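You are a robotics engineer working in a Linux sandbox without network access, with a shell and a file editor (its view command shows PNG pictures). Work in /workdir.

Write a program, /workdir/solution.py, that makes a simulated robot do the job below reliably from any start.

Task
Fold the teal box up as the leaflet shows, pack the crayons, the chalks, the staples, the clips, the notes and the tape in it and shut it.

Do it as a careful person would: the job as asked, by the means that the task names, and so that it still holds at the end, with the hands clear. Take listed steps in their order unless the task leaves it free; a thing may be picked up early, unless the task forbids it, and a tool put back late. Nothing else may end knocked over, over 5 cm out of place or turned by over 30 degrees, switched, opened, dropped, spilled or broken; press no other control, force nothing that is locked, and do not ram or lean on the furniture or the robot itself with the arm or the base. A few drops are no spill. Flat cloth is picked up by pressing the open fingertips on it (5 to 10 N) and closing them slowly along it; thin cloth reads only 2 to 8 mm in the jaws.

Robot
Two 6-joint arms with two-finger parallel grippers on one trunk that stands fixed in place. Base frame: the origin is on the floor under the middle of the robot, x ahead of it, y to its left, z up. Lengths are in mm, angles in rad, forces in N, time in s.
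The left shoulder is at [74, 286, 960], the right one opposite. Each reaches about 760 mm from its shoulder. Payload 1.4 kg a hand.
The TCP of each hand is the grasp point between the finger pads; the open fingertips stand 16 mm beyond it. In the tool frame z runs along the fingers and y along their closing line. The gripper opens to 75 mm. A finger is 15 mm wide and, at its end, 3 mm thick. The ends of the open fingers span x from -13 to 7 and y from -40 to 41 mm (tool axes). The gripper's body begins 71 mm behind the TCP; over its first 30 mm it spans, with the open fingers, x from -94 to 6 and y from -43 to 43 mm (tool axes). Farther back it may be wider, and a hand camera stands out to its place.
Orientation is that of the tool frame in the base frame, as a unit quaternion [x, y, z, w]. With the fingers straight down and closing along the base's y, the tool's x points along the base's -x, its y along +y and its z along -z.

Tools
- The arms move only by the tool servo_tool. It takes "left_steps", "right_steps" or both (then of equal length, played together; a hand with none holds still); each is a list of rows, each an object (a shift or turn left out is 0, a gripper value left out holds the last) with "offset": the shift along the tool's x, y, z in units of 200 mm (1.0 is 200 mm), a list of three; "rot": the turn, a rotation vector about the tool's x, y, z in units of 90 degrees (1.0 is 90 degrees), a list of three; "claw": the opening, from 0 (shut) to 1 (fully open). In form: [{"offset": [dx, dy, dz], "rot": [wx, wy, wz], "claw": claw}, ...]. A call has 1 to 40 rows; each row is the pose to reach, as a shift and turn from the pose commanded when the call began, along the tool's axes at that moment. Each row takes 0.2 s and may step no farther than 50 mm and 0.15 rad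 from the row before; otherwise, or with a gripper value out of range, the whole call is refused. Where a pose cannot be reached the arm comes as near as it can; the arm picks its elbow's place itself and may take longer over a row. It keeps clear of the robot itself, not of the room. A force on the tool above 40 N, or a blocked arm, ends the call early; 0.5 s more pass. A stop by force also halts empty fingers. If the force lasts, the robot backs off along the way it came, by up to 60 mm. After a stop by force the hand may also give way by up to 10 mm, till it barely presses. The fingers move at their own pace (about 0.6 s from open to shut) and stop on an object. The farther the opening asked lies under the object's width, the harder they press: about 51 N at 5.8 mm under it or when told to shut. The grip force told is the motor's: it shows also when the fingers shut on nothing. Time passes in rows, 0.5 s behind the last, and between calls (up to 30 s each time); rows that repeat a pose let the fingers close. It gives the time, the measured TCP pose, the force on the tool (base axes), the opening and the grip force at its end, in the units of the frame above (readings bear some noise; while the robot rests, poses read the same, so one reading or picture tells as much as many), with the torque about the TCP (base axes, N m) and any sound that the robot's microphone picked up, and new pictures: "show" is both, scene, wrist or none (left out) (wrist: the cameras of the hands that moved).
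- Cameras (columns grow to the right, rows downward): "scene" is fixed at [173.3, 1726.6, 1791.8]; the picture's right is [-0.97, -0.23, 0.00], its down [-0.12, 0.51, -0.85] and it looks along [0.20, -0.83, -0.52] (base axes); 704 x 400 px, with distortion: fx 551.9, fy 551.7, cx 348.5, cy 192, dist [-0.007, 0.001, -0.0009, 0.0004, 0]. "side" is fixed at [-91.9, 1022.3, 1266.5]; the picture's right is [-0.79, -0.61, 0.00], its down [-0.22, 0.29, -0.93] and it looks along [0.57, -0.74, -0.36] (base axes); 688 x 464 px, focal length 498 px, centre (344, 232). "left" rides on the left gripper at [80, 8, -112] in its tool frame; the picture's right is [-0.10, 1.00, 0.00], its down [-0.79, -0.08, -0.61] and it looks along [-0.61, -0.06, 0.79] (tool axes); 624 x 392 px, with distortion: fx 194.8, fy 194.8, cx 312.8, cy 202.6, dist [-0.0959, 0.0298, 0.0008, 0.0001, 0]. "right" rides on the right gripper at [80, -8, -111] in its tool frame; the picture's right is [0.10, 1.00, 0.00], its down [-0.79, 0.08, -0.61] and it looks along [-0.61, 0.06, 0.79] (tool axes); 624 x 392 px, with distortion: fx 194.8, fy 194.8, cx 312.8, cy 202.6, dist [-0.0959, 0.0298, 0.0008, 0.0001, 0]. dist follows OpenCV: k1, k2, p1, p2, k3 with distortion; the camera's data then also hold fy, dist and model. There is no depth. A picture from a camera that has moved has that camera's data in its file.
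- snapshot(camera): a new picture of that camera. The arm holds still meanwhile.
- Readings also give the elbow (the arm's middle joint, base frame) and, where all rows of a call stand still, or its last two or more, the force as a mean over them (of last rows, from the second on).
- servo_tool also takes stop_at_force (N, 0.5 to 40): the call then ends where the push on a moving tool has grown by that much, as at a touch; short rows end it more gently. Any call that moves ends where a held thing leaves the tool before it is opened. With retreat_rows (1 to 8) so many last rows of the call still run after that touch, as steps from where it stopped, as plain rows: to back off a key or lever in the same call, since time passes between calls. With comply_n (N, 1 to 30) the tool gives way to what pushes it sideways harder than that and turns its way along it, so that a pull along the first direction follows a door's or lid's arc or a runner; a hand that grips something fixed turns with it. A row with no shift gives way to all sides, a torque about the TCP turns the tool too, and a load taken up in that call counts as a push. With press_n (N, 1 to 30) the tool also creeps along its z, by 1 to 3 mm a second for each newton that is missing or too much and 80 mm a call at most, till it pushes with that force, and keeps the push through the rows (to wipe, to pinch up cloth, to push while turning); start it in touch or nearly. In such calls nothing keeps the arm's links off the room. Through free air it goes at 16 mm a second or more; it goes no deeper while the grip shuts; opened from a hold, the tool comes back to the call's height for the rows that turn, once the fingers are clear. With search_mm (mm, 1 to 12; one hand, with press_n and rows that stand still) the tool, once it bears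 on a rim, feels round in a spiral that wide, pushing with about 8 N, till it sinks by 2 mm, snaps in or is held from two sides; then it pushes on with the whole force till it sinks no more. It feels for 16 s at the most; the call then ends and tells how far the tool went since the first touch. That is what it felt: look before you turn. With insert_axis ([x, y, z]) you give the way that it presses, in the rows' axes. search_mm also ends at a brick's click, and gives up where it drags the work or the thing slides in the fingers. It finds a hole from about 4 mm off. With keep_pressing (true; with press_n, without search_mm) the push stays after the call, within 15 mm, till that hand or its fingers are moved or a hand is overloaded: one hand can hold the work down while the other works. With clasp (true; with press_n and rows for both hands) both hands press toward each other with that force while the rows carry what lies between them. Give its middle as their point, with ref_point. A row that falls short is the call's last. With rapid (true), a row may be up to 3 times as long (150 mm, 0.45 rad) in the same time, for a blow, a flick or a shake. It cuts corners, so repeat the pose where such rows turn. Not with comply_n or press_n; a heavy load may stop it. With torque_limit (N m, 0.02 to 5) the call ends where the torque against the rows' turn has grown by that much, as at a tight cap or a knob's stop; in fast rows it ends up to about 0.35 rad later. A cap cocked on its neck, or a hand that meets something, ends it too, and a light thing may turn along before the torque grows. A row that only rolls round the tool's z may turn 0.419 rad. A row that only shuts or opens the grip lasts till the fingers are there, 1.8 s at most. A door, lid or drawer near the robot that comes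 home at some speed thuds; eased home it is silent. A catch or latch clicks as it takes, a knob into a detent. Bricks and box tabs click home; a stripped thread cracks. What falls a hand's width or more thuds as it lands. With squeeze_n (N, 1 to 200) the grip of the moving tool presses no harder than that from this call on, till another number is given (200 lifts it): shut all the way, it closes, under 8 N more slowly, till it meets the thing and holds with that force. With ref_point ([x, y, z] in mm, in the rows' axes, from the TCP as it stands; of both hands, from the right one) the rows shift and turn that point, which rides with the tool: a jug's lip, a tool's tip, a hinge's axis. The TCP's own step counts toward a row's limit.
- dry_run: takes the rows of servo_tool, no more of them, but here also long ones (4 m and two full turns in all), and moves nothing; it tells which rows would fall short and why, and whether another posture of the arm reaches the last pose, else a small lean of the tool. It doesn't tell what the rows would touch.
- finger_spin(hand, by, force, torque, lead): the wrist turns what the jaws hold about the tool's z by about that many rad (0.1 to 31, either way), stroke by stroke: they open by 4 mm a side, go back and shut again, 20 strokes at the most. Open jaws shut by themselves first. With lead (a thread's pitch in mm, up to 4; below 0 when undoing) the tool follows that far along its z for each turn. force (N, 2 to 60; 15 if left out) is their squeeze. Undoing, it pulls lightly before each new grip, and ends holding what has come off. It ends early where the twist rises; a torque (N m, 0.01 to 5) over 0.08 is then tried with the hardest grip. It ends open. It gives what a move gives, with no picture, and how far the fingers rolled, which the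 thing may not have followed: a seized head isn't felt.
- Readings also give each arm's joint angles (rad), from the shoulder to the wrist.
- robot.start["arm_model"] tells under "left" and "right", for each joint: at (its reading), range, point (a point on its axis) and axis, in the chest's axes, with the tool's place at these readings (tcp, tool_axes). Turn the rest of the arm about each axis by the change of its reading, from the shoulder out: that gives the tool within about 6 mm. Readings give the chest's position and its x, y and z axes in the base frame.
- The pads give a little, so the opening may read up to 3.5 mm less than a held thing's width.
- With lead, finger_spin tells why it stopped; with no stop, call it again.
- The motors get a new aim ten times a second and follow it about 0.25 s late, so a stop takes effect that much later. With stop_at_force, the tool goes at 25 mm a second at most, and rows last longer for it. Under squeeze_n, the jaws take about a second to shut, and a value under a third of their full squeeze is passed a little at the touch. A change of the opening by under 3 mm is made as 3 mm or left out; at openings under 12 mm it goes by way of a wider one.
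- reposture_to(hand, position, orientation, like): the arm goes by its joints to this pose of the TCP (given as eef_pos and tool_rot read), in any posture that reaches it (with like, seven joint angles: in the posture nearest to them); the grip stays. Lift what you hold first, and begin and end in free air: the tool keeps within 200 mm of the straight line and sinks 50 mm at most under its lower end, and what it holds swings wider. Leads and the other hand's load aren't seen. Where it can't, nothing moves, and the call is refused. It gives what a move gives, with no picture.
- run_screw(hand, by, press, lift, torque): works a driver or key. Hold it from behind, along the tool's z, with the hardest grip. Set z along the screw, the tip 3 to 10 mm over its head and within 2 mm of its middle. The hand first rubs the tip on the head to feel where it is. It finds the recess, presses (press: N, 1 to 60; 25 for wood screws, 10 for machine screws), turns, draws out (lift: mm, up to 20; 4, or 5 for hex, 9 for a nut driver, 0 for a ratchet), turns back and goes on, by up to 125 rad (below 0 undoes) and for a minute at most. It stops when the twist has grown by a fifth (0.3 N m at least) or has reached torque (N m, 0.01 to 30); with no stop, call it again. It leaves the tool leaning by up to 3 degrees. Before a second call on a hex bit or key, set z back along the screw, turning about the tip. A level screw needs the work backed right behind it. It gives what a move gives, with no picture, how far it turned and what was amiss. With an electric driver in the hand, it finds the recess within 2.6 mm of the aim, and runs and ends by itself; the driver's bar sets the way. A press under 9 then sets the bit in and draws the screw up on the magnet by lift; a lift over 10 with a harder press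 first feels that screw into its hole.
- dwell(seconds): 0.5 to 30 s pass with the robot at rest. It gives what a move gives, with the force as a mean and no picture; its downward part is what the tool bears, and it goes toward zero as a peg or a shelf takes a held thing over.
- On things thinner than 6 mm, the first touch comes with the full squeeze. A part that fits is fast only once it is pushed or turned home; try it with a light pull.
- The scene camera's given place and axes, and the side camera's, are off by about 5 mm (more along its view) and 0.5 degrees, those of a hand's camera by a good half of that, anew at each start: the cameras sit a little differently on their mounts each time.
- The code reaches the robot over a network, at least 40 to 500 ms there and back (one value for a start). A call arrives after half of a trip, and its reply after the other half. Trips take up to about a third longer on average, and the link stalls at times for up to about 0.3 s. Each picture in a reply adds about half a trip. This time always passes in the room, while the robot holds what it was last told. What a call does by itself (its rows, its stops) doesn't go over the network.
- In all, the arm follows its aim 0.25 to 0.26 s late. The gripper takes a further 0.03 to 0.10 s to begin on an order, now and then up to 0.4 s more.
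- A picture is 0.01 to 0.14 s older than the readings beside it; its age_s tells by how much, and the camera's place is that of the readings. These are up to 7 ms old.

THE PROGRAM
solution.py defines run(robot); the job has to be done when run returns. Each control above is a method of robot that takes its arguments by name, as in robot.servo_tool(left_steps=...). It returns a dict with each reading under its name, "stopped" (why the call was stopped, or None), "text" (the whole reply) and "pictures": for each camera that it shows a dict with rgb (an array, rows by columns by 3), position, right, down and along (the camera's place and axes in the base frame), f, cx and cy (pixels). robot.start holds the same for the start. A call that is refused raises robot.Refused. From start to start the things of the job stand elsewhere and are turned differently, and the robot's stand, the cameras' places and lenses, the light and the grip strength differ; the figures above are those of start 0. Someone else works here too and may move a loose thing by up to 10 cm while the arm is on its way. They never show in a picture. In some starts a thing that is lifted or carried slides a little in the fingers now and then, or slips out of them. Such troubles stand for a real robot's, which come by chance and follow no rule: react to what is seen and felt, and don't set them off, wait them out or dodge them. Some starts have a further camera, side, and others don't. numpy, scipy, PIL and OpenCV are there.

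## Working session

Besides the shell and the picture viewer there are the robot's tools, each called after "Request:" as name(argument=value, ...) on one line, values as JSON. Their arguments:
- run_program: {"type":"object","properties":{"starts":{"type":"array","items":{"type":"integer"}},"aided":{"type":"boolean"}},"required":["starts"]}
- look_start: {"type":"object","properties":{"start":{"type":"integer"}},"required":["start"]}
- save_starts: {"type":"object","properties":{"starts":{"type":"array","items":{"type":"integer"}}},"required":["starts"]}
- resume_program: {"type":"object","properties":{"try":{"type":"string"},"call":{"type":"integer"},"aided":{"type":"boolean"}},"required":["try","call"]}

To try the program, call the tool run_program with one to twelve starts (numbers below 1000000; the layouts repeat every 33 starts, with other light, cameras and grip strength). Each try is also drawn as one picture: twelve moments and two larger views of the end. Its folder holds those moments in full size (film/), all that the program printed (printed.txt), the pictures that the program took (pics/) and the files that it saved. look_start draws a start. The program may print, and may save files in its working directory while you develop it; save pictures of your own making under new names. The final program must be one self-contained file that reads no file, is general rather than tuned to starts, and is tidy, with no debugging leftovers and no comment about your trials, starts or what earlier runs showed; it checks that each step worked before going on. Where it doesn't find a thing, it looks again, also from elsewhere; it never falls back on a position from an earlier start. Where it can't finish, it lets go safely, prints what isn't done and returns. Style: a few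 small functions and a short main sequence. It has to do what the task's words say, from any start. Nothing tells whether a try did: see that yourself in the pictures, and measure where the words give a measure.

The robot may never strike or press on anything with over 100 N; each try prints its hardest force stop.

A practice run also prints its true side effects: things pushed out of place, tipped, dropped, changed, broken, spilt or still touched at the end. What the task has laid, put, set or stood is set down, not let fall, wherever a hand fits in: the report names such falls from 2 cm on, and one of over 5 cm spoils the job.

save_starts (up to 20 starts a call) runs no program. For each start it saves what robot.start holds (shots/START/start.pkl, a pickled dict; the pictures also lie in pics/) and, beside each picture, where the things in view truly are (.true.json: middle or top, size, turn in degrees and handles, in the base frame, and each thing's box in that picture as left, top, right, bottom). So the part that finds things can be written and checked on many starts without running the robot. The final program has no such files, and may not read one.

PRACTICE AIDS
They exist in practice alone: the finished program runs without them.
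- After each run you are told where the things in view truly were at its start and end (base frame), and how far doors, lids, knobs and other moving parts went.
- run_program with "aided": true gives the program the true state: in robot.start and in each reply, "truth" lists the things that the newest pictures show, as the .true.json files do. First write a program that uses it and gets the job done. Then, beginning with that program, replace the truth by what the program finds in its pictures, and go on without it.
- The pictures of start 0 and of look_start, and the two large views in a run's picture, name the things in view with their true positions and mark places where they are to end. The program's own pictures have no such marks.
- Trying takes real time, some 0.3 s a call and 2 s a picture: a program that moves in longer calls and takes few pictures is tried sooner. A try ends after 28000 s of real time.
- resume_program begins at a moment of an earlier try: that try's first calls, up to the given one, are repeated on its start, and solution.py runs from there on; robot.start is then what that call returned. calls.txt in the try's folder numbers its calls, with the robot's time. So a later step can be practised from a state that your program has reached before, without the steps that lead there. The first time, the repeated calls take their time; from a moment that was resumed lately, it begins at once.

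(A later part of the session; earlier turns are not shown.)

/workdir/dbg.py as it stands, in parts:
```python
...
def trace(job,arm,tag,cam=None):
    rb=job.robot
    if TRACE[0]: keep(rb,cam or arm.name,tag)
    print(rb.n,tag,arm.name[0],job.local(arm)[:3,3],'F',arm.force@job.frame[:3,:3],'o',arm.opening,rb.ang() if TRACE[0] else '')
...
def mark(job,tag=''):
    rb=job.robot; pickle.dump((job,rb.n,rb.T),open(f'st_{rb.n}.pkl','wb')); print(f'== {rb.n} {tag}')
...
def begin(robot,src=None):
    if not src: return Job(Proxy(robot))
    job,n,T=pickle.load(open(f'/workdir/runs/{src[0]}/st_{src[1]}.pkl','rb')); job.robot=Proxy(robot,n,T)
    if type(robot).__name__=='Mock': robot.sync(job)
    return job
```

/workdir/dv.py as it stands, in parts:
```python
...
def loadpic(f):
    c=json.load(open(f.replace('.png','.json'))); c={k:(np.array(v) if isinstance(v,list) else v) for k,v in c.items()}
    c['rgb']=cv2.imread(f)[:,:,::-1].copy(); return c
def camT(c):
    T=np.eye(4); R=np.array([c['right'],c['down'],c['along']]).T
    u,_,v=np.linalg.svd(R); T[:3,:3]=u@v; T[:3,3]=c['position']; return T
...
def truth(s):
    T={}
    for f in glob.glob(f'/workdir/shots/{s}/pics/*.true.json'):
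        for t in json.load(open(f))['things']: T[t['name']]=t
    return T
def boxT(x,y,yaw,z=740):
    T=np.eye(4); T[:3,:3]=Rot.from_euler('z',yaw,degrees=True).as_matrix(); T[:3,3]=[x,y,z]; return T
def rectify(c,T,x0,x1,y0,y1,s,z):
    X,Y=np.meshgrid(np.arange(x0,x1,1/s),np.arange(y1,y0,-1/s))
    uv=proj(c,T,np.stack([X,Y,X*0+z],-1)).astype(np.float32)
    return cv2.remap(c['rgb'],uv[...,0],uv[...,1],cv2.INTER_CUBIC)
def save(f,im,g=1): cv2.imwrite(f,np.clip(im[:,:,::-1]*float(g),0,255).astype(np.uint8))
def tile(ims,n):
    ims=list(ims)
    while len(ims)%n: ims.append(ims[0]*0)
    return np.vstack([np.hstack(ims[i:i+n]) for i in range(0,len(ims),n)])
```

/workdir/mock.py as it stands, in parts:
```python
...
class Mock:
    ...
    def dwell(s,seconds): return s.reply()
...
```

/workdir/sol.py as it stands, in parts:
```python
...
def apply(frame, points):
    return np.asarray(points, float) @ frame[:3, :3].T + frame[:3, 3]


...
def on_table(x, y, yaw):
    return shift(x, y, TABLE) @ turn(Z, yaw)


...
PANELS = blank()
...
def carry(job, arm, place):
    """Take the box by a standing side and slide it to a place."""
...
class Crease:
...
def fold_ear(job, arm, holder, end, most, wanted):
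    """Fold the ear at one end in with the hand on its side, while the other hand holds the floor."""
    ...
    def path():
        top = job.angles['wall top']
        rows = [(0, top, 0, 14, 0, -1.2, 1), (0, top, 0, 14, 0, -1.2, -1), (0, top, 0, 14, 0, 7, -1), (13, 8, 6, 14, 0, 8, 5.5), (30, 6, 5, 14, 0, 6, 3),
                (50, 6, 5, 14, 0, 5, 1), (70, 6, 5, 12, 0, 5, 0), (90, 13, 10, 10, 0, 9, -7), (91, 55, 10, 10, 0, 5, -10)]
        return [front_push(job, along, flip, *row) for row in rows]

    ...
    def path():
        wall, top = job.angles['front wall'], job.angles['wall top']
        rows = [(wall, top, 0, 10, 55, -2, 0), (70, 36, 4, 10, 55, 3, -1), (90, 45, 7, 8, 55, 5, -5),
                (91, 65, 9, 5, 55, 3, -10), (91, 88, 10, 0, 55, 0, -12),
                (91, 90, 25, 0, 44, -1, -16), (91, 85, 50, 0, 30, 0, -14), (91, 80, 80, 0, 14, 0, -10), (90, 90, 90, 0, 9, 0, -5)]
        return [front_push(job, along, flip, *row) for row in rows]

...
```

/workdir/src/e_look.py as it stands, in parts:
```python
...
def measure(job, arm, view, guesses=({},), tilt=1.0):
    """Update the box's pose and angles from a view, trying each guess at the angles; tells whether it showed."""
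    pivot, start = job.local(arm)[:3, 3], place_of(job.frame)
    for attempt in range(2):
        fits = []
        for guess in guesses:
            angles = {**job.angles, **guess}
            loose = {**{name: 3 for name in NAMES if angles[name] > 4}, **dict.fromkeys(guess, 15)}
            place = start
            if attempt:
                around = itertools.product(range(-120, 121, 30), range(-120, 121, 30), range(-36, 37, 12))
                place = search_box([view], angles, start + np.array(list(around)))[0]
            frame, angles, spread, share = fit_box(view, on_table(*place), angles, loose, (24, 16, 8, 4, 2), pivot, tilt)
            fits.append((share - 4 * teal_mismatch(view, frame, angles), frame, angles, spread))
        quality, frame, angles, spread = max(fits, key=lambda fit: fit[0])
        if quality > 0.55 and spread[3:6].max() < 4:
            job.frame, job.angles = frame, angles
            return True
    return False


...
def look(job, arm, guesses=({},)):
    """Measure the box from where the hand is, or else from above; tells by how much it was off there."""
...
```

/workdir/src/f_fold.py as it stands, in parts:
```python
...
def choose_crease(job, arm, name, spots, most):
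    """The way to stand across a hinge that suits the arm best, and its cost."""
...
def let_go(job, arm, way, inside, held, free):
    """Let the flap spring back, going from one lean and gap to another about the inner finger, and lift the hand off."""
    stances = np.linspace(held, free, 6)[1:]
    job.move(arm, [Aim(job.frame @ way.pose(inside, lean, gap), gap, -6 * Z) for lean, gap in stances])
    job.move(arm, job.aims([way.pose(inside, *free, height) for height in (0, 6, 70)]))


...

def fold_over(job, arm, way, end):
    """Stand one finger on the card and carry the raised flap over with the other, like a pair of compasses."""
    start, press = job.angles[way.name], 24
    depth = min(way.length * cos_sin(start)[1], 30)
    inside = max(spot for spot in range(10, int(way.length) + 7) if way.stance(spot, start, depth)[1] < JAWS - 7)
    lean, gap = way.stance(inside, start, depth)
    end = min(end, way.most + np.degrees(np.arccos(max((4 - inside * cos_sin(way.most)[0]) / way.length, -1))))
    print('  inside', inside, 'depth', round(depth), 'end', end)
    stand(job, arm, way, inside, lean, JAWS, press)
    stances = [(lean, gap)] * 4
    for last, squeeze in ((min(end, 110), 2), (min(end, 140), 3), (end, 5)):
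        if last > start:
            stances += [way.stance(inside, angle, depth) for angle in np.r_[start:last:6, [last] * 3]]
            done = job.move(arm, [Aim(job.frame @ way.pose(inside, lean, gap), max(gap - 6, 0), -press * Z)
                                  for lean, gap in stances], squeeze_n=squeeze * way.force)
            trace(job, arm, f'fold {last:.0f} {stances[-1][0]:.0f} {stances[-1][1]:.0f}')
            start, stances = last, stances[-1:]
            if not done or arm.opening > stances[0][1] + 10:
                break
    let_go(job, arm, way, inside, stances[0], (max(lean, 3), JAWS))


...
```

```bash
cd /workdir; cat src/g_tray.py src/z_dev.py dbg.py solution.py mk.py mont.py mock.py
```

```text
# ---------------------------------------------------------------- two-handed folds

BALLS = np.array([(0, 0, -8, 9), (-12, 0, -35, 22), (-30, 0, -70, 42), (-10, 0, -115, 52), (-60, 0, -115, 52),
                  (80, 0, -130, 38), (-44, 0, -185, 48), (-44, 0, -250, 52)], float)


def balls_at(poses):
    """The middles of the balls that stand for a hand, in each of the poses."""
    return np.swapaxes(poses[..., :3, :3] @ BALLS[:, :3].T + poses[..., :3, 3:], -1, -2)


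def hold(job, arm, others, rows):
    """Press the box's floor down with shut fingers, as far as may be from the other hand in its poses."""
    wanted = [job.frame @ job.from_shoulder(arm, np.array([x, y, CARD]), 0) @ turn(X, tilt) @ turn(Y, -pitch) @ turn(Z, roll)
              for x in (-60, -30, 0, 30, 60) for y in rows for tilt in (-20, 0, 20) for pitch in (10, 25, 40)
              for roll in (-45, 0, 45)]
    poses = np.array([arm.tip(arm.nearest(spot)) for spot in wanted if arm.solve(spot)[1] > -0.6])
    mine = balls_at(poses)
    apart_ = norm(mine[:, :, None, None] - balls_at(np.array(others)), axis=-1)
    hands = (apart_ - BALLS[:, 3, None, None] - BALLS[:, 3]).min((1, 2, 3))
    walls = clearance(poses, 0, job.raised())
    room = np.minimum(arm.solve(poses)[1], arm.solve(shift(0, 0, -40) @ poses)[1])
    score = np.minimum(hands, 50) + 4 * np.minimum(walls - 15, 0) + 60 * np.minimum(room, 0.3) + 20 * -poses[:, 2, 2]
    best = score.argmax()
    spot = poses[best]
    print('  hold', (inv(job.frame) @ spot)[:3, 3], spot[:3, 2].round(2), hands[best].round(), walls[best].round(), room[best].round(2))
    job.travel(arm, shift(0, 0, 90) @ spot, 0)
    job.move(arm, [Aim(shift(0, 0, 10) @ spot)])
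    job.move(arm, [Aim(spot), Aim(spot, None, -12 * Z)], step=4, squeeze_n=200)


def lift_off(job, arm):
    job.move(arm, [Aim(), Aim(shift(0, 0, 8) @ arm.goal), Aim(shift(0, 0, 100) @ arm.goal)])


def ear_sweep(job, arm, name, end):
    """The aims by which shut fingertips behind an ear sweep it round to this angle."""
    side, outward = PANELS[name][:2]
    across, start, sweeps = PANELS[side][1], job.angles[name], []
    down = unit(0.4 * Z - across)
    for fin in (outward, -outward):
        behind = pose(np.array([fin, np.cross(down, fin), down]).T, across * 120 + outward * 115 - Z * 3)
        aims, strain = [], 0
        for angle in np.linspace(start - 22, end, 15):
            frame = job.frame @ panel_frames({**job.angles, name: angle})[NAMES.index(name)]
            spot = arm.tip(arm.nearest(frame @ behind))
            aims.append(Aim(spot, 0, frame[:3, 2] * np.clip((angle - start) / 10, 0, 1.5)))
            strain += apart(spot, frame @ behind)[1]
        sweeps.append((strain, aims))
    return min(sweeps, key=lambda sweep: sweep[0])[1]


def fold_ear(job, arm, holder, end, most, wanted):
    """Fold the ear at one end in with the hand on its side, while the other hand holds the floor."""
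    name = f'{arm.name} {end} ear'
    for _ in range(4):
        park(job, holder)
        hover(job, arm, inv(job.frame) @ ear_sweep(job, arm, name, most)[0].pose, 0, 70)
        sweep = ear_sweep(job, arm, name, most)
        hold(job, holder, [aim.pose for aim in sweep], (10, 30, 50) if end == 'front' else (-30, -10, 10))
        job.move(arm, sweep, step=15)
        trace(job, arm, 'ear')
        back = [Aim(aim.pose) for aim in sweep[:5:-1]]
        job.move(arm, back + [Aim(shift(0, 0, 70) @ back[-1].pose)])
        lift_off(job, holder)
        park(job, holder)
        look(job, arm, [{name: angle} for angle in range(0, 91, 22)])
        mark(job)
        if job.angles[name] >= wanted:
            return
    raise Failed(f'the {name} would not fold')


def front_push(job, along, flip, wall, top, fold, lean, gap, inward, upward):
    """The aim with the inner fingertip behind the front flap's end, at these angles of its three creases."""
    angles = {**dict.fromkeys(NAMES, 0), 'front wall': wall, 'wall top': top, 'inner wall': fold}
    edge = apply(panel_frames(angles)[NAMES.index('inner wall')], [along, -169, 0])
    cos, sin = cos_sin(max(wall + top + fold, 100 - lean))
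    tip = edge + 11 * np.array([0, cos, -sin]) - Y * 3 * (wall + top + fold < 190)
    tip[2] = max(tip[2], 0)
    hand = pointing(tip, 90, lean, 90 * flip) @ shift(0, flip * gap / 2, 0)
    return Aim(job.frame @ hand, gap, job.frame[:3, :3] @ [0, inward, upward])


def raise_wall(job, arm, holder, along, flip):
    """Catch the front flap's edge on the shut fingers and push the front wall up against the ears."""
    def path():
        top = job.angles['wall top']
        rows = [(0, top, 0, 14, 0, -1.2, 1), (0, top, 0, 14, 0, -1.2, -1), (0, top, 0, 14, 0, 7, -1), (13, 8, 6, 14, 0, 8, 5.5), (30, 6, 5, 14, 0, 6, 3),
                (50, 6, 5, 14, 0, 5, 1), (70, 6, 5, 12, 0, 5, 0), (90, 13, 10, 10, 0, 9, -7), (91, 55, 10, 10, 0, 5, -10)]
        return [front_push(job, along, flip, *row) for row in rows]

    park(job, holder)
    hover(job, arm, inv(job.frame) @ path()[0].pose, 0, 70)
    aims = path()
    hold(job, holder, [aim.pose for aim in aims], (-40, -25))
    for part, tag in ((aims[:3], 'touch'), (aims[3:4], 'lift'), (aims[4:6], 'half'), (aims[6:8], 'up'), (aims[8:], 'top')):
        job.move(arm, part, step=6, squeeze_n=200)
        trace(job, arm, tag)
    back = [front_push(job, along, flip, wall, 20, 0, 10, 0, 0, 0) for wall in (90, 65, 40)]
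    job.move(arm, back + [Aim(shift(0, 0, 50) @ back[-1].pose)], step=12)
    lift_off(job, holder)
    park(job, holder)


def lock_wall(job, arm, holder, along, flip):
    """Roll the front flap over the ears with one finger and squeeze its tabs home against the other."""
    def path():
        wall, top = job.angles['front wall'], job.angles['wall top']
        rows = [(wall, top, 0, 10, 55, -2, 0), (70, 36, 4, 10, 55, 3, -1), (90, 45, 7, 8, 55, 5, -5),
                (91, 65, 9, 5, 55, 3, -10), (91, 88, 10, 0, 55, 0, -12),
                (91, 90, 25, 0, 44, -1, -16), (91, 85, 50, 0, 30, 0, -14), (91, 80, 80, 0, 14, 0, -10), (90, 90, 90, 0, 9, 0, -5)]
        return [front_push(job, along, flip, *row) for row in rows]

    park(job, holder)
    hover(job, arm, inv(job.frame) @ path()[0].pose, 55, 40)
    aims = path()
    hold(job, holder, [aim.pose for aim in aims], (10, 30))
    for part, tag in ((aims[:3], 'up'), (aims[3:4], 'top'), (aims[4:5], 'level'), (aims[5:6], 'break'), (aims[6:7], 'down'),
                      (aims[7:] + [aims[-1]._replace(gap=0)] * 4, 'shut')):
        job.move(arm, part, step=5, squeeze_n=200)
        trace(job, arm, tag)
    job.move(arm, [Aim(None, 40), Aim(None, 40), Aim(shift(0, 0, 90) @ arm.goal)])
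    lift_off(job, holder)
    park(job, holder)
def trace(*args):
    pass


def mark(*args):
    pass
from sol import *
import sol
np.set_printoptions(precision=1,suppress=True,linewidth=200)
def overlay(v,frame,angles,sc=1.5,text=''):
    im=np.ascontiguousarray(cv2.resize(np.clip(v.rgb*1.5*(.7+.3*v.clear[...,None]),0,255).astype(np.uint8),None,fx=sc,fy=sc,interpolation=cv2.INTER_CUBIC)[:,:,::-1])
    for u in visible_rim(v,inv(v.pose)@frame@panel_frames(angles))[2]: cv2.circle(im,tuple(np.int32(((u+.5)*sc-.5)*8)),8,(0,0,255),-1,cv2.LINE_AA,3)
    cv2.putText(im,text,(5,20),0,.7,(0,255,255),2); return im
import pickle,time,sys
class Proxy:
    """counts calls, keeps truth"""
    def __init__(s,rb,n=0,T=None): s.rb=rb; s.start=rb.start; s.Refused=rb.Refused; s.n=n; s.T=T or {}; s.fresh={}; s.note(rb.start)
    def note(s,r):
        s.r=r
        if r.get('truth'): s.fresh={t['name'].replace('teal box ',''):t for t in r['truth']}; s.T.update(s.fresh)
    def __getattr__(s,f):
        def call(**k):
            r=getattr(s.rb,f)(**k); s.n+=1; s.note(r)
            ex=[l for l in r['text'].split('\n') if l and not l.startswith(('left_','right_','chest','time_s','left joints','right joints','stops so far'))]
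            if f=='servo_tool' and (ex or r['stopped']): print('  !',s.n,[e[:150] for e in ex])
            return r
        return call
    def ang(s):
        b=s.fresh.get('teal box'); sh=lambda k:''.join(w[0] for w in k.split()) if ' ' in k else k
        return ' '.join(f"{sh(k)}:{t['now']:.0f}" for k,t in s.fresh.items() if abs(t.get('now',0))>=1)+(f" box {b['centre'][0]:.0f},{b['centre'][1]:.0f},{b['centre'][2]:.0f} {b['yaw']:.0f} t{b['tilt']:.0f}" if b else '')
Job.__getstate__=lambda s:{k:v for k,v in s.__dict__.items() if k!='robot'}
SH=lambda k:''.join(w[0] for w in k.split()) if ' ' in k else k
_fit=sol.fit_box; LAST={}
def fit_box_(*a,**k):
    r=_fit(*a,**k); LAST[id(r[0])]=r; return r
sol.fit_box=fit_box_
_measure=sol.measure
def measure_(job,arm,view,*a,**k):
    before=job.frame; LAST.clear(); ok=_measure(job,arm,view,*a,**k); rb=job.robot; r=LAST.get(id(job.frame)) or list(LAST.values())[-1]
    p=arm.tip()[:3,3]; d=apply(job.frame@inv(before),p)-p
    if VERB[0] or not ok: print(f"{rb.n} see{arm.name[0]} {'ok' if ok else 'BAD'} {r[3]:.2f}/{teal_mismatch(view,r[0],r[1]):.2f} d{d}",*[f'{SH(k)}:{v:.0f}' for k,v in r[1].items() if abs(v)>2],'|',rb.ang())
    cv2.imwrite(f'k_{rb.n:03d}_{arm.name}.jpg',overlay(view,r[0],r[1],1,f'{rb.n} see')); pickle.dump((view.pose,np.packbits(view.clear),before,r,dict(rb.T),arm.tip()),open(f'm_{rb.n:03d}.pkl','wb'))
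    return ok
sol.measure=measure=measure_; VERB=[1]
def keep(rb,cam,tag):
    r=rb.snapshot(camera=cam); im=np.ascontiguousarray(np.clip(r['pictures'][cam]['rgb'][:,:,::-1]*1.5,0,255).astype(np.uint8)); cv2.putText(im,f'{rb.n} {tag}',(5,20),0,.7,(0,255,255),2); cv2.imwrite(f'k_{rb.n:03d}_{cam}.jpg',im)
def trace(job,arm,tag,cam=None):
    rb=job.robot
    if TRACE[0]: keep(rb,cam or arm.name,tag)
    print(rb.n,tag,arm.name[0],job.local(arm)[:3,3],'F',arm.force@job.frame[:3,:3],'o',arm.opening,rb.ang() if TRACE[0] else '')
sol.trace=trace; TRACE=[1]
def mark(job,tag=''):
    rb=job.robot; pickle.dump((job,rb.n,rb.T),open(f'st_{rb.n}.pkl','wb')); print(f'== {rb.n} {tag}')
sol.mark=mark
def begin(robot,src=None):
    if not src: return Job(Proxy(robot))
    job,n,T=pickle.load(open(f'/workdir/runs/{src[0]}/st_{src[1]}.pkl','rb')); job.robot=Proxy(robot,n,T)
    if type(robot).__name__=='Mock': robot.sync(job)
    return job
import sys; sys.path.insert(0,'/workdir')
from dbg import *
def run(robot):
    job=begin(robot,('027_start15',94)); arm=job.left
    park(job,job.right)
    lg=sol.let_go
    for name in ('left side','right side'):
        way,cost=choose_crease(job,arm,name,(-20,0,20),50); print(way.hinge,way.flip,way.pitch,cost)
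        if name=='right side':
            def slow(job,*a):
                job.robot.dwell(seconds=30); trace(job,arm,'held'); lg(job,*a)
            sol.let_go=slow
        fold_over(job,arm,way,170)
        look(job,arm,[{name:a} for a in (75,90)]); mark(job)
import glob
open('/workdir/sol.py','w').write('\n\n'.join(open(f).read() for f in sorted(glob.glob('/workdir/src/[a-z]_*.py'))))
import sys,glob,cv2,numpy as np
d=sorted(glob.glob('/workdir/runs/'+sys.argv[1]+'*'))[-1]; pat=sys.argv[2] if len(sys.argv)>2 else 'k_*'; n=int(sys.argv[3]) if len(sys.argv)>3 else 3; sc=float(sys.argv[4]) if len(sys.argv)>4 else 1
fs=sorted(sum((glob.glob(d+'/'+p+'.[pj][np]g') for p in pat.split(',')),[])); ims=[cv2.resize(cv2.imread(f),(int(624*sc),int(392*sc)),interpolation=cv2.INTER_AREA if sc<1 else cv2.INTER_CUBIC) for f in fs]
while len(ims)%n: ims.append(ims[0]*0)
cv2.imwrite('/workdir/v/a.png',np.vstack([np.hstack(ims[i:i+n]) for i in range(0,len(ims),n)])); print(d,len(fs))
"""kinematic stand-in for smoke tests"""
from dbg import *
import dv,copy
class Mock:
    class Refused(Exception): pass
    def __init__(s,n,state=None):
        s.start=pickle.load(open(f'/workdir/shots/{n}/start.pkl','rb')); s.A={h:Arm(s.start,h) for h in ('left','right')}
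        b=dv.truth(n)['teal box']; s.B=on_table(*b['centre'][:2],b['yaw']); s.ang={k:0 for k in NAMES}; s.start['truth']=list(dv.truth(n).values()); s.rows=0; s.rays=None
    def reply(s,pics={}):
        r={'text':'','stopped':None,'pictures':pics}
        for h,a in s.A.items():
            r.update({h+'_joint angles':np.insert(a.read,2,0),h+'_opening':a.opening,h+'_wrist_force':[0,0,0],h+'_torque':[0,0,0],h+'_gripper_force':0,h+'_eef_pos':a.command[:3,3],h+'_tool_rot':Rotation.from_matrix(a.command[:3,:3]).as_quat()})
        return r
    def servo_tool(s,left_steps=None,right_steps=None,**k):
        for h,R in (('left',left_steps),('right',right_steps)):
            if not R: continue
            a=s.A[h]; assert len(R)<=40; P=a.command; s.rows+=len(R)
            for r in R:
                T=a.command@pose(rot(np.array(r['rot'])*np.pi/2),np.array(r['offset'])*200); d,g=apart(P,T); assert d<=50 and g<=8.59,(d,g); assert 0<=r['claw']<=1; P=T; q=a.solve((P@shift(0,0,16))[None])[0][0]; a.read=np.clip(a.read,q-STICTION,q+STICTION)
            a.command=P; a.opening=R[-1]['claw']*75
        return s.reply()
    def sync(s,job):
        s.job=job; s.B=job.frame; s.ang=dict(job.angles); s.A={a.name:copy.deepcopy(a) for a in job.arms}
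    def dwell(s,seconds): return s.reply()
    def snapshot(s,camera):
        p=dict(s.start['pictures'][camera])
        if camera in s.A:
            a=s.A[camera]; T=a.tip()@a.mount; p.update(position=T[:3,3],right=T[:3,0],down=T[:3,1],along=T[:3,2])
        v=View(p); H,W=v.teal.shape; px=np.mgrid[:H:2,:W:2].reshape(2,-1).T[:,::-1]
        d,t=cast(inv(v.pose)@s.B@panel_frames(s.ang),v.rays(px)); im=np.where(t[:,None],[25,85,85],np.where(d[:,None]<1e8,[60,45,30],110)).reshape(H//2,W//2,3)
        p['rgb']=cv2.resize(im.astype(np.uint8),(W,H),interpolation=cv2.INTER_NEAREST); return {'text':'','stopped':None,'pictures':{camera:p}}
if __name__=='__main__':
    import solution,os; os.makedirs('/tmp/m',exist_ok=True); os.chdir('/tmp/m'); m=Mock(int(sys.argv[1])); solution.run(m); print('rows',m.rows)
```

```bash
cd /workdir; ls runs | tail -8; ls runs/044_start15 | head -50; ls v | head -50; ls start0/pics; cat runs/044_start15/printed.txt | tail -40
```

```text
037_start15
038_start15
039_start15
040_start15
041_start15
042_start15
043_start15
044_start15
calls.txt
film
film.png
k_097_left.jpg
k_101_left.jpg
k_103_left.jpg
k_105_left.jpg
k_109_left.jpg
k_112_left.jpg
k_116_left.jpg
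k_118_left.jpg
k_120_left.jpg
k_122_left.jpg
k_126_left.jpg
m_097.pkl
m_109.pkl
m_112.pkl
m_126.pkl
pics
printed.txt
solution.py
st_109.pkl
st_126.pkl
a.png
b.png
m0.png
m1.png
000_left.json
000_left.png
000_right.json
000_right.png
000_scene.json
000_scene.png
000_side.json
000_side.png
[-106.5  -20.     0. ] -1 0 0.0
  inside 50 depth 30 end 170
97 seel ok 0.89/0.01 d[-0.8  3.3 -0.3] rs:75 ls:78 | ls:78 rs:76 box 414,183,741 -99 t0
101 fold 110 20 46 l [-72.2 -21.7   8.6] F [-2.5 -0.9 24. ] o 40.9 ls:129 rs:76 box 414,183,741 -99 t0
103 fold 140 45 35 l [-65.3 -21.2  12.7] F [-1.6 -0.7 24.9] o 27.6 ls:141 lfe:-14 lbe:-14 rs:76 box 414,183,741 -99 t0
105 fold 170 24 21 l [-80.5 -23.1   7.5] F [-0.9  2.7 18.9] o 16.1 ls:146 lfe:-22 lbe:-23 rs:76 box 414,183,741 -99 t0
109 seel ok 0.80/0.02 d[ -1.2 -11.7  -0.9] rs:75 ls:85 | ls:85 lfe:-6 lbe:-6 rs:75 box 414,174,741 -99 t0
== 109 
[106.5 -20.    0. ] 1 0 0.0
  inside 48 depth 30 end 170
112 seel ok 0.96/0.02 d[ 1.8 -1.3  2.6] rs:76 ls:84 | rs:75 ls:85 box 414,174,741 -99 t0
116 fold 110 20 45 l [ 74.3 -22.3   7.6] F [ 3.2  1.1 21.5] o 40.3 rs:128 ls:85 box 414,174,741 -99 t0
118 fold 140 48 34 l [ 67.2 -22.2  10.4] F [ 1.9 -1.9 24.6] o 26.4 rs:141 rfe:-14 rbe:-14 ls:85 box 414,174,741 -99 t0
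120 fold 170 27 19 l [ 76.2 -23.3  10.3] F [ 1.2  0.9 20.2] o 13.9 rs:147 rfe:-24 rbe:-25 ls:85 box 414,174,741 -99 t0
122 held l [ 76.2 -23.3  10.3] F [ 1.2  0.9 20.2] o 13.9 rs:158 rfe:-66 rbe:-66 ls:85 box 414,174,741 -99 t0
126 seel ok 0.96/0.05 d[2.4 6.  0.3] rs:90 ls:84 | rs:95 rfe:-36 rbe:-37 ls:85 box 415,179,741 -99 t0
== 126 
```

View /workdir/start0/pics/000_side.png

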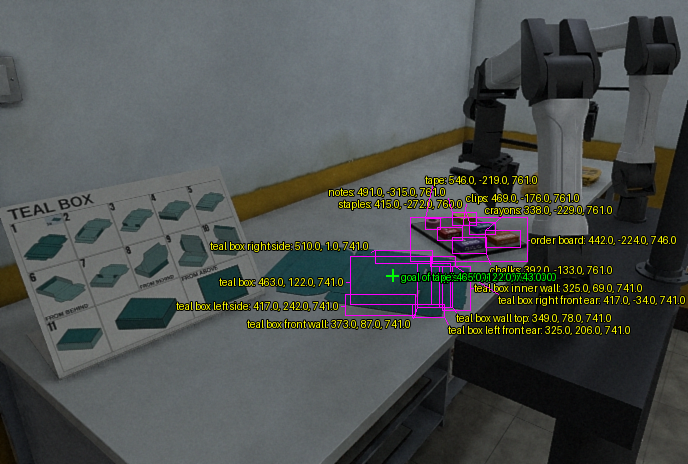

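```bash
cd /workdir; cat dv.py lay2.py; cat cases.py | head -40; python3 - <<'E'
import dv
t=dv.truth(0)
for k,v in t.items(): print(k,{a:b for a,b in v.items() if a not in('name','box')})
E
```

```text
import numpy as np, cv2, json, pickle, glob
from scipy.spatial.transform import Rotation as Rot
np.set_printoptions(precision=2,suppress=True,linewidth=200)
def loadpic(f):
    c=json.load(open(f.replace('.png','.json'))); c={k:(np.array(v) if isinstance(v,list) else v) for k,v in c.items()}
    c['rgb']=cv2.imread(f)[:,:,::-1].copy(); return c
def camT(c):
    T=np.eye(4); R=np.array([c['right'],c['down'],c['along']]).T
    u,_,v=np.linalg.svd(R); T[:3,:3]=u@v; T[:3,3]=c['position']; return T
def proj(c,T,P):
    q=(np.asarray(P,float)-T[:3,3])@T[:3,:3]; z=np.maximum(q[...,2],1e-3)
    x,y=q[...,0]/z,q[...,1]/z; r=x*x+y*y
    k1,k2,p1,p2,k3=c.get('dist',np.zeros(5)); g=1+k1*r+k2*r*r+k3*r**3
    u=x*g+2*p1*x*y+p2*(r+2*x*x); v=y*g+p1*(r+2*y*y)+2*p2*x*y
    return np.stack([u*c['f']+c['cx'],v*c.get('fy',c['f'])+c['cy']],-1)
def truth(s):
    T={}
    for f in glob.glob(f'/workdir/shots/{s}/pics/*.true.json'):
        for t in json.load(open(f))['things']: T[t['name']]=t
    return T
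def boxT(x,y,yaw,z=740):
    T=np.eye(4); T[:3,:3]=Rot.from_euler('z',yaw,degrees=True).as_matrix(); T[:3,3]=[x,y,z]; return T
def rectify(c,T,x0,x1,y0,y1,s,z):
    X,Y=np.meshgrid(np.arange(x0,x1,1/s),np.arange(y1,y0,-1/s))
    uv=proj(c,T,np.stack([X,Y,X*0+z],-1)).astype(np.float32)
    return cv2.remap(c['rgb'],uv[...,0],uv[...,1],cv2.INTER_CUBIC)
def save(f,im,g=1): cv2.imwrite(f,np.clip(im[:,:,::-1]*float(g),0,255).astype(np.uint8))
def tile(ims,n):
    ims=list(ims)
    while len(ims)%n: ims.append(ims[0]*0)
    return np.vstack([np.hstack(ims[i:i+n]) for i in range(0,len(ims),n)])
from dv import *
import sys
ims=[]
for s in map(int,sys.argv[1:]):
    T=truth(s); 
    c=loadpic(f'shots/{s}/pics/000_scene.png')
    W=np.linalg.inv(boxT(0,0,-90))
    im=np.ascontiguousarray(rectify(c,W@camT(c),-900,500,0,1100,.26,0))
    im=np.clip(im*(130/np.percentile(im,80)),0,255).astype(np.uint8)
    P=lambda x,y:(int((900-y)*.26),int((1100-x)*.26))
    for x in range(100,1100,100): cv2.line(im,P(x,900),P(x,880),(255,0,0))
    cv2.circle(im,P(60,300),4,(255,0,0),-1); cv2.circle(im,P(60,-300),4,(255,0,0),-1)
    cv2.putText(im,str(s),(3,14),0,.5,(255,255,0),1); ims.append(im)
save('v/a.png',tile(ims,5))
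"""saved measurements as offline test cases"""
from dbg import *
import dv,glob,os,re
TN={'left wing':'left lid wing','right wing':'right lid wing','tuck':'lid flap'}
def cases(pat):
    for d in sorted(glob.glob('/workdir/runs/'+pat+'*')):
        ms=sorted(glob.glob(d+'/m_*.pkl')); pics=[p for p in sorted(glob.glob(d+'/pics/*.png'),key=lambda p:int(os.path.basename(p).split('_')[0])) if re.search('left|right',p)]
        cams=[dv.loadpic(p) for p in pics]
        for m in ms:
            P,clear,before,r,T,tip=pickle.load(open(m,'rb'))[:6]; n=int(m[-7:-4])
            ks=sorted(int(os.path.basename(k)[2:5]) for k in glob.glob(d+'/k_*.jpg')); 
            i=len(cams)-len(ks)+ks.index(n)
            v=View(cams[i]); assert norm(v.pose[:3,3]-P[:3,3])<60,(m,v.pose,P)
            v.pose=P; v.clear=np.unpackbits(clear)[:v.teal.size].reshape(v.teal.shape)
            ang={k:T.get(TN.get(k,k),{}).get('now',0) for k in NAMES}
            yield os.path.basename(d)[:3]+f'/{n}',v,before,r,ang,T,tip
if __name__=='__main__':
    for tag,v,before,r,ang,T,tip in cases(sys.argv[1]):
        px=np.argwhere(v.clear[::3,::3])[:,::-1]*3; rays=v.rays(px); teal=v.teal[px[:,1],px[:,0]]
        d,e=cast(inv(v.pose)@r[0]@panel_frames(r[1]),rays)
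        spot=apply(inv(r[0]),v.on_plane(px,TABLE)); near=(abs(spot[:,0])<190)&(spot[:,1]>-210)&(spot[:,1]<330)
        err={SH(k):round(r[1][k]-ang[k]) for k in NAMES if abs(r[1][k]-ang[k])>7}
        print(tag,f'share {r[3]:.2f} miss {(e&~teal).sum()/e.sum():.3f} extra {(teal&near&(d>1e8)).sum()/e.sum():.3f}',err)
teal box {'centre': [463.0, 122.0, 741.0], 'size': [213.0, 148.0, 3.0], 'yaw': -69.0, 'tilt': 0, 'foot_top_z': [740.0, 743.0]}
crayons {'centre': [338.0, -229.0, 761.0], 'size': [75.0, 48.0, 18.0], 'yaw': 61.0, 'tilt': 0, 'foot_top_z': [752.0, 770.0]}
teal box inside {'top': [465.0, 122.0, 743.0], 'size': [186.0, 111.0], 'yaw': -69.0}
chalks {'centre': [392.0, -133.0, 761.0], 'size': [75.0, 44.0, 18.0], 'yaw': 61.0, 'tilt': 0, 'foot_top_z': [752.0, 770.0]}
staples {'centre': [415.0, -272.0, 760.0], 'size': [62.0, 34.0, 17.0], 'yaw': 61.0, 'tilt': 0, 'foot_top_z': [752.0, 769.0]}
clips {'centre': [469.0, -176.0, 761.0], 'size': [56.0, 38.0, 18.0], 'yaw': 61.0, 'tilt': 0, 'foot_top_z': [752.0, 770.0]}
notes {'centre': [491.0, -315.0, 761.0], 'size': [50.0, 50.0, 18.0], 'yaw': 61.0, 'tilt': 0, 'foot_top_z': [752.0, 770.0]}
tape {'centre': [546.0, -219.0, 761.0], 'size': [44.0, 42.0, 18.0], 'yaw': 61.0, 'tilt': 0, 'foot_top_z': [752.0, 770.0]}
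teal box inner wall {'centre': [325.0, 69.0, 741.0], 'handles': [[312.0, 63.0, 741.0]], 'moves': 'turns', 'axis': [-0.36, 0.93, 0.0], 'pivot': [346.0, 76.0, 741.0], 'now': 0.0, 'shut_open': [90.0, 0.0]}
teal box wall top {'centre': [349.0, 78.0, 741.0], 'moves': 'turns', 'axis': [-0.36, 0.93, 0.0], 'pivot': [352.0, 79.0, 741.0], 'now': -0.0, 'shut_open': [90.0, 0.0]}
teal box front wall {'centre': [373.0, 87.0, 741.0], 'moves': 'turns', 'axis': [-0.36, 0.93, 0.0], 'pivot': [394.0, 95.0, 741.0], 'now': -0.0, 'shut_open': [90.0, 0.0]}
teal box right front ear {'centre': [417.0, -34.0, 741.0], 'handles': [[395.0, -38.0, 741.0]], 'moves': 'turns', 'axis': [-0.36, 0.93, 0.0], 'pivot': [444.0, -25.0, 741.0], 'now': -0.0, 'shut_open': [90.0, 0.0]}
teal box left front ear {'centre': [325.0, 206.0, 741.0], 'handles': [[307.0, 190.0, 741.0]], 'moves': 'turns', 'axis': [-0.36, 0.93, 0.0], 'pivot': [351.0, 217.0, 741.0], 'now': -0.0, 'shut_open': [90.0, 0.0]}
teal box right side {'centre': [510.0, 1.0, 741.0], 'moves': 'turns', 'axis': [-0.93, -0.36, 0.0], 'pivot': [502.0, 22.0, 741.0], 'now': 0.0, 'shut_open': [90.0, 0.0]}
teal box left side {'centre': [417.0, 242.0, 741.0], 'moves': 'turns', 'axis': [0.93, 0.36, 0.0], 'pivot': [425.0, 221.0, 741.0], 'now': 0.0, 'shut_open': [90.0, 0.0]}
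order board {'centre': [442.0, -224.0, 746.0], 'size': [210.0, 260.0, 12.0], 'yaw': 61.0, 'tilt': 0, 'foot_top_z': [740.0, 752.0]}
```

```bash
cd /workdir; cat > plan.py <<'E'
from sol import *
import dv
ims=[]
sc=.27
for s in range(33):
    T=dv.truth(s); b=T['teal box']; o=T.get('order board')
    c=dv.loadpic(f'shots/{s}/pics/000_scene.png')
    W=np.linalg.inv(dv.boxT(0,0,-90))
    im=np.ascontiguousarray(dv.rectify(c,W@dv.camT(c),-700,500,100,950,sc,0))
    im=np.clip(im*(110/np.percentile(im,80)),0,255).astype(np.uint8)
    P=lambda p:(int((700-p[1])*sc),int((950-p[0])*sc))
    F=on_table(*b['centre'][:2],b['yaw'])
    for n,p in PANELS.items(): cv2.polylines(im,[np.int32([P(q) for q in apply(F,np.c_[p[3],np.zeros(len(p[3]))])])],True,(0,255,255),1)
    if o:
        G=on_table(*o['centre'][:2],o['yaw']); cv2.polylines(im,[np.int32([P(q) for q in apply(G,[[105,130,0],[-105,130,0],[-105,-130,0],[105,-130,0]])])],True,(255,255,0),1)
    cv2.putText(im,str(s),(3,14),0,.5,(255,255,0),1)
    for y in (300,-300): cv2.circle(im,P((110,y)),4,(255,0,0),-1)
    ims.append(im); print(s,b['centre'][:2],b['yaw'],o and (o['centre'][:2],o['yaw']))
dv.save('v/a.png',dv.tile(ims,6))
E
python3 plan.py
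```

```text
0 [463.0, 122.0] -69.0 ([442.0, -224.0], 61.0)
1 [431.0, 255.0] -61.0 None
2 [356.0, 116.0] -103.0 None
3 [465.0, 228.0] -100.0 None
4 [342.0, 160.0] 15.0 None
5 [465.0, 220.0] -82.0 None
6 [456.0, 164.0] -90.0 ([405.0, -147.0], -75.0)
7 [316.0, 218.0] -113.0 None
8 [283.0, 97.0] -91.0 ([439.0, -211.0], 90.0)
9 [516.0, 316.0] 43.0 None
10 [440.0, 230.0] -111.0 ([435.0, -212.0], 159.0)
11 [421.0, 146.0] -106.0 None
12 [486.0, 277.0] -84.0 None
13 [368.0, 258.0] -109.0 None
14 [318.0, 139.0] 28.0 ([342.0, -231.0], 177.0)
15 [409.0, 184.0] -99.0 None
16 [395.0, 244.0] -108.0 ([395.0, -151.0], 164.0)
17 [360.0, 129.0] -118.0 None
18 [387.0, 235.0] -115.0 None
19 [449.0, 201.0] -109.0 ([367.0, -154.0], -4.0)
20 [439.0, 63.0] -103.0 ([480.0, -283.0], 70.0)
21 [435.0, 138.0] -99.0 None
22 [448.0, 127.0] -117.0 ([485.0, -246.0], 109.0)
23 [334.0, 74.0] -91.0 None
24 [441.0, 152.0] -78.0 None
25 [437.0, 262.0] -108.0 None
26 [360.0, 302.0] -96.0 None
27 [323.0, 250.0] -85.0 ([429.0, -165.0], -62.0)
28 [476.0, 335.0] -9.0 None
29 [499.0, 203.0] 33.0 ([551.0, -265.0], -11.0)
30 [443.0, 255.0] -104.0 None
31 [376.0, -5.0] -69.0 None
32 [366.0, 225.0] -96.0 None
```

View /workdir/v/a.png

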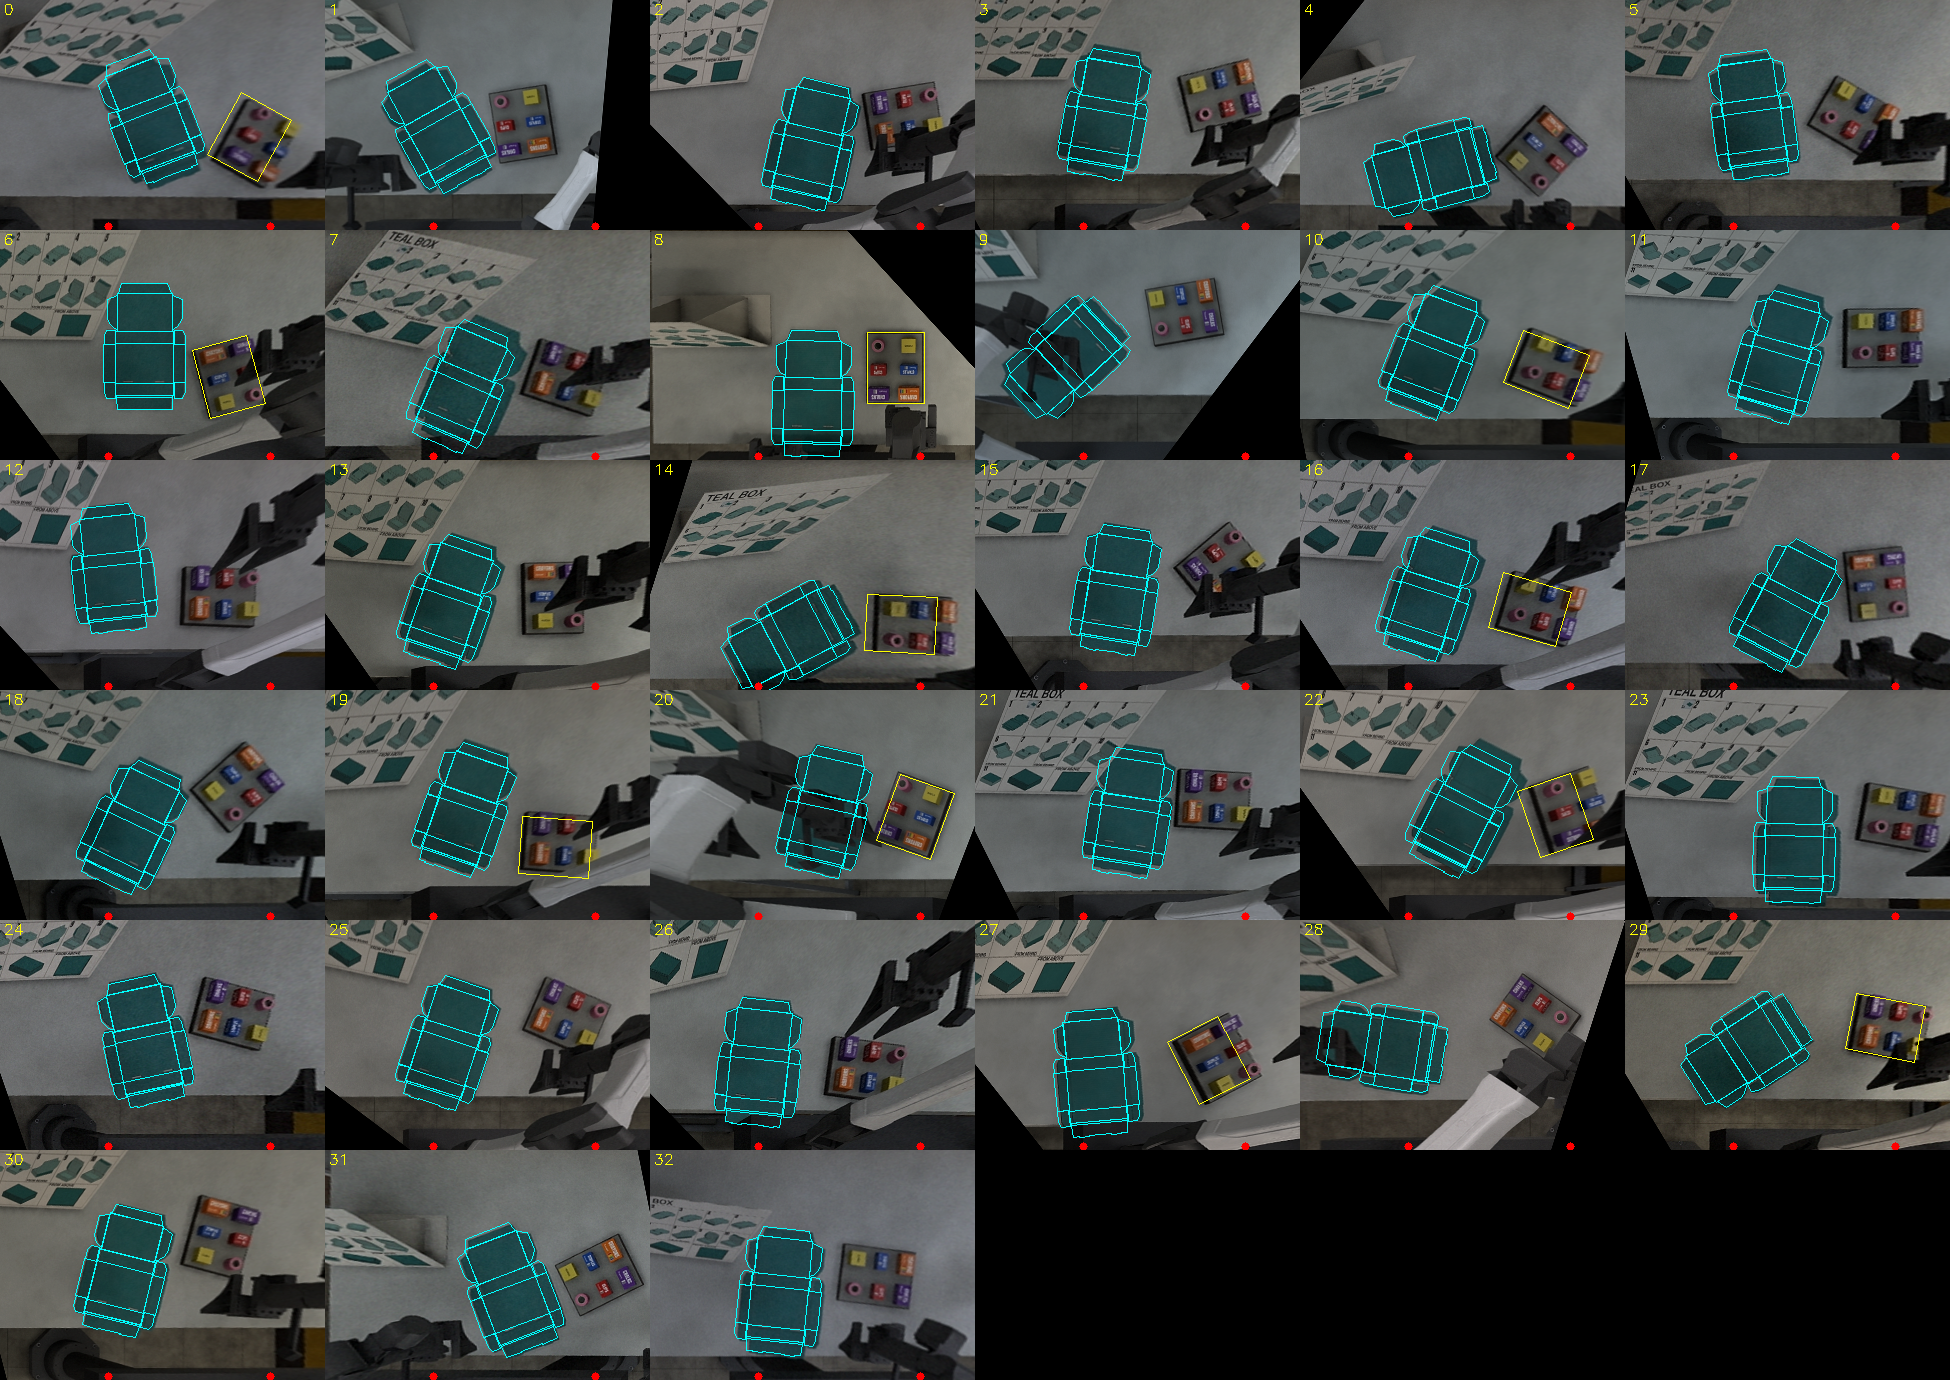

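```bash
cd /workdir; python3 - <<'E'
import re
p='src/e_look.py'; s=open(p).read()
s=s.replace("if angles[name] > 4}","if abs(angles[name]) > 4}"); open(p,'w').write(s)
p='src/f_fold.py'; s=open(p).read()
s=s.replace("def fold_over(job, arm, way, end):","def fold_over(job, arm, way, end, seconds=0.5):")
s=s.replace("""                break
    let_go(job, arm, way, inside, stances[0]""","""                break
    job.robot.dwell(seconds=seconds)
    trace(job, arm, 'held')
    let_go(job, arm, way, inside, stances[0]""")
open(p,'w').write(s)
E
python3 mk.py
cat > solution.py <<'E'
import sys; sys.path.insert(0,'/workdir')
from dbg import *
def run(robot):
    job=begin(robot,('044_start15',109)); arm=job.left
    for side in ('right','left'):
        name=side+' side'
        way,cost=choose_crease(job,arm,name,(-20,0,20),50)
        fold_over(job,arm,way,170,7)
        look(job,arm,[{name:88,side+' front ear':a,side+' back ear':a} for a in (-5,-25)]); mark(job)
    carry(job,arm,np.array([455,150,-90])); mark(job)
    fold_ear(job,job.left,job.right,'front',140,65)
    fold_ear(job,job.right,job.left,'front',140,65)
E
echo ok
```

```text
ok
```

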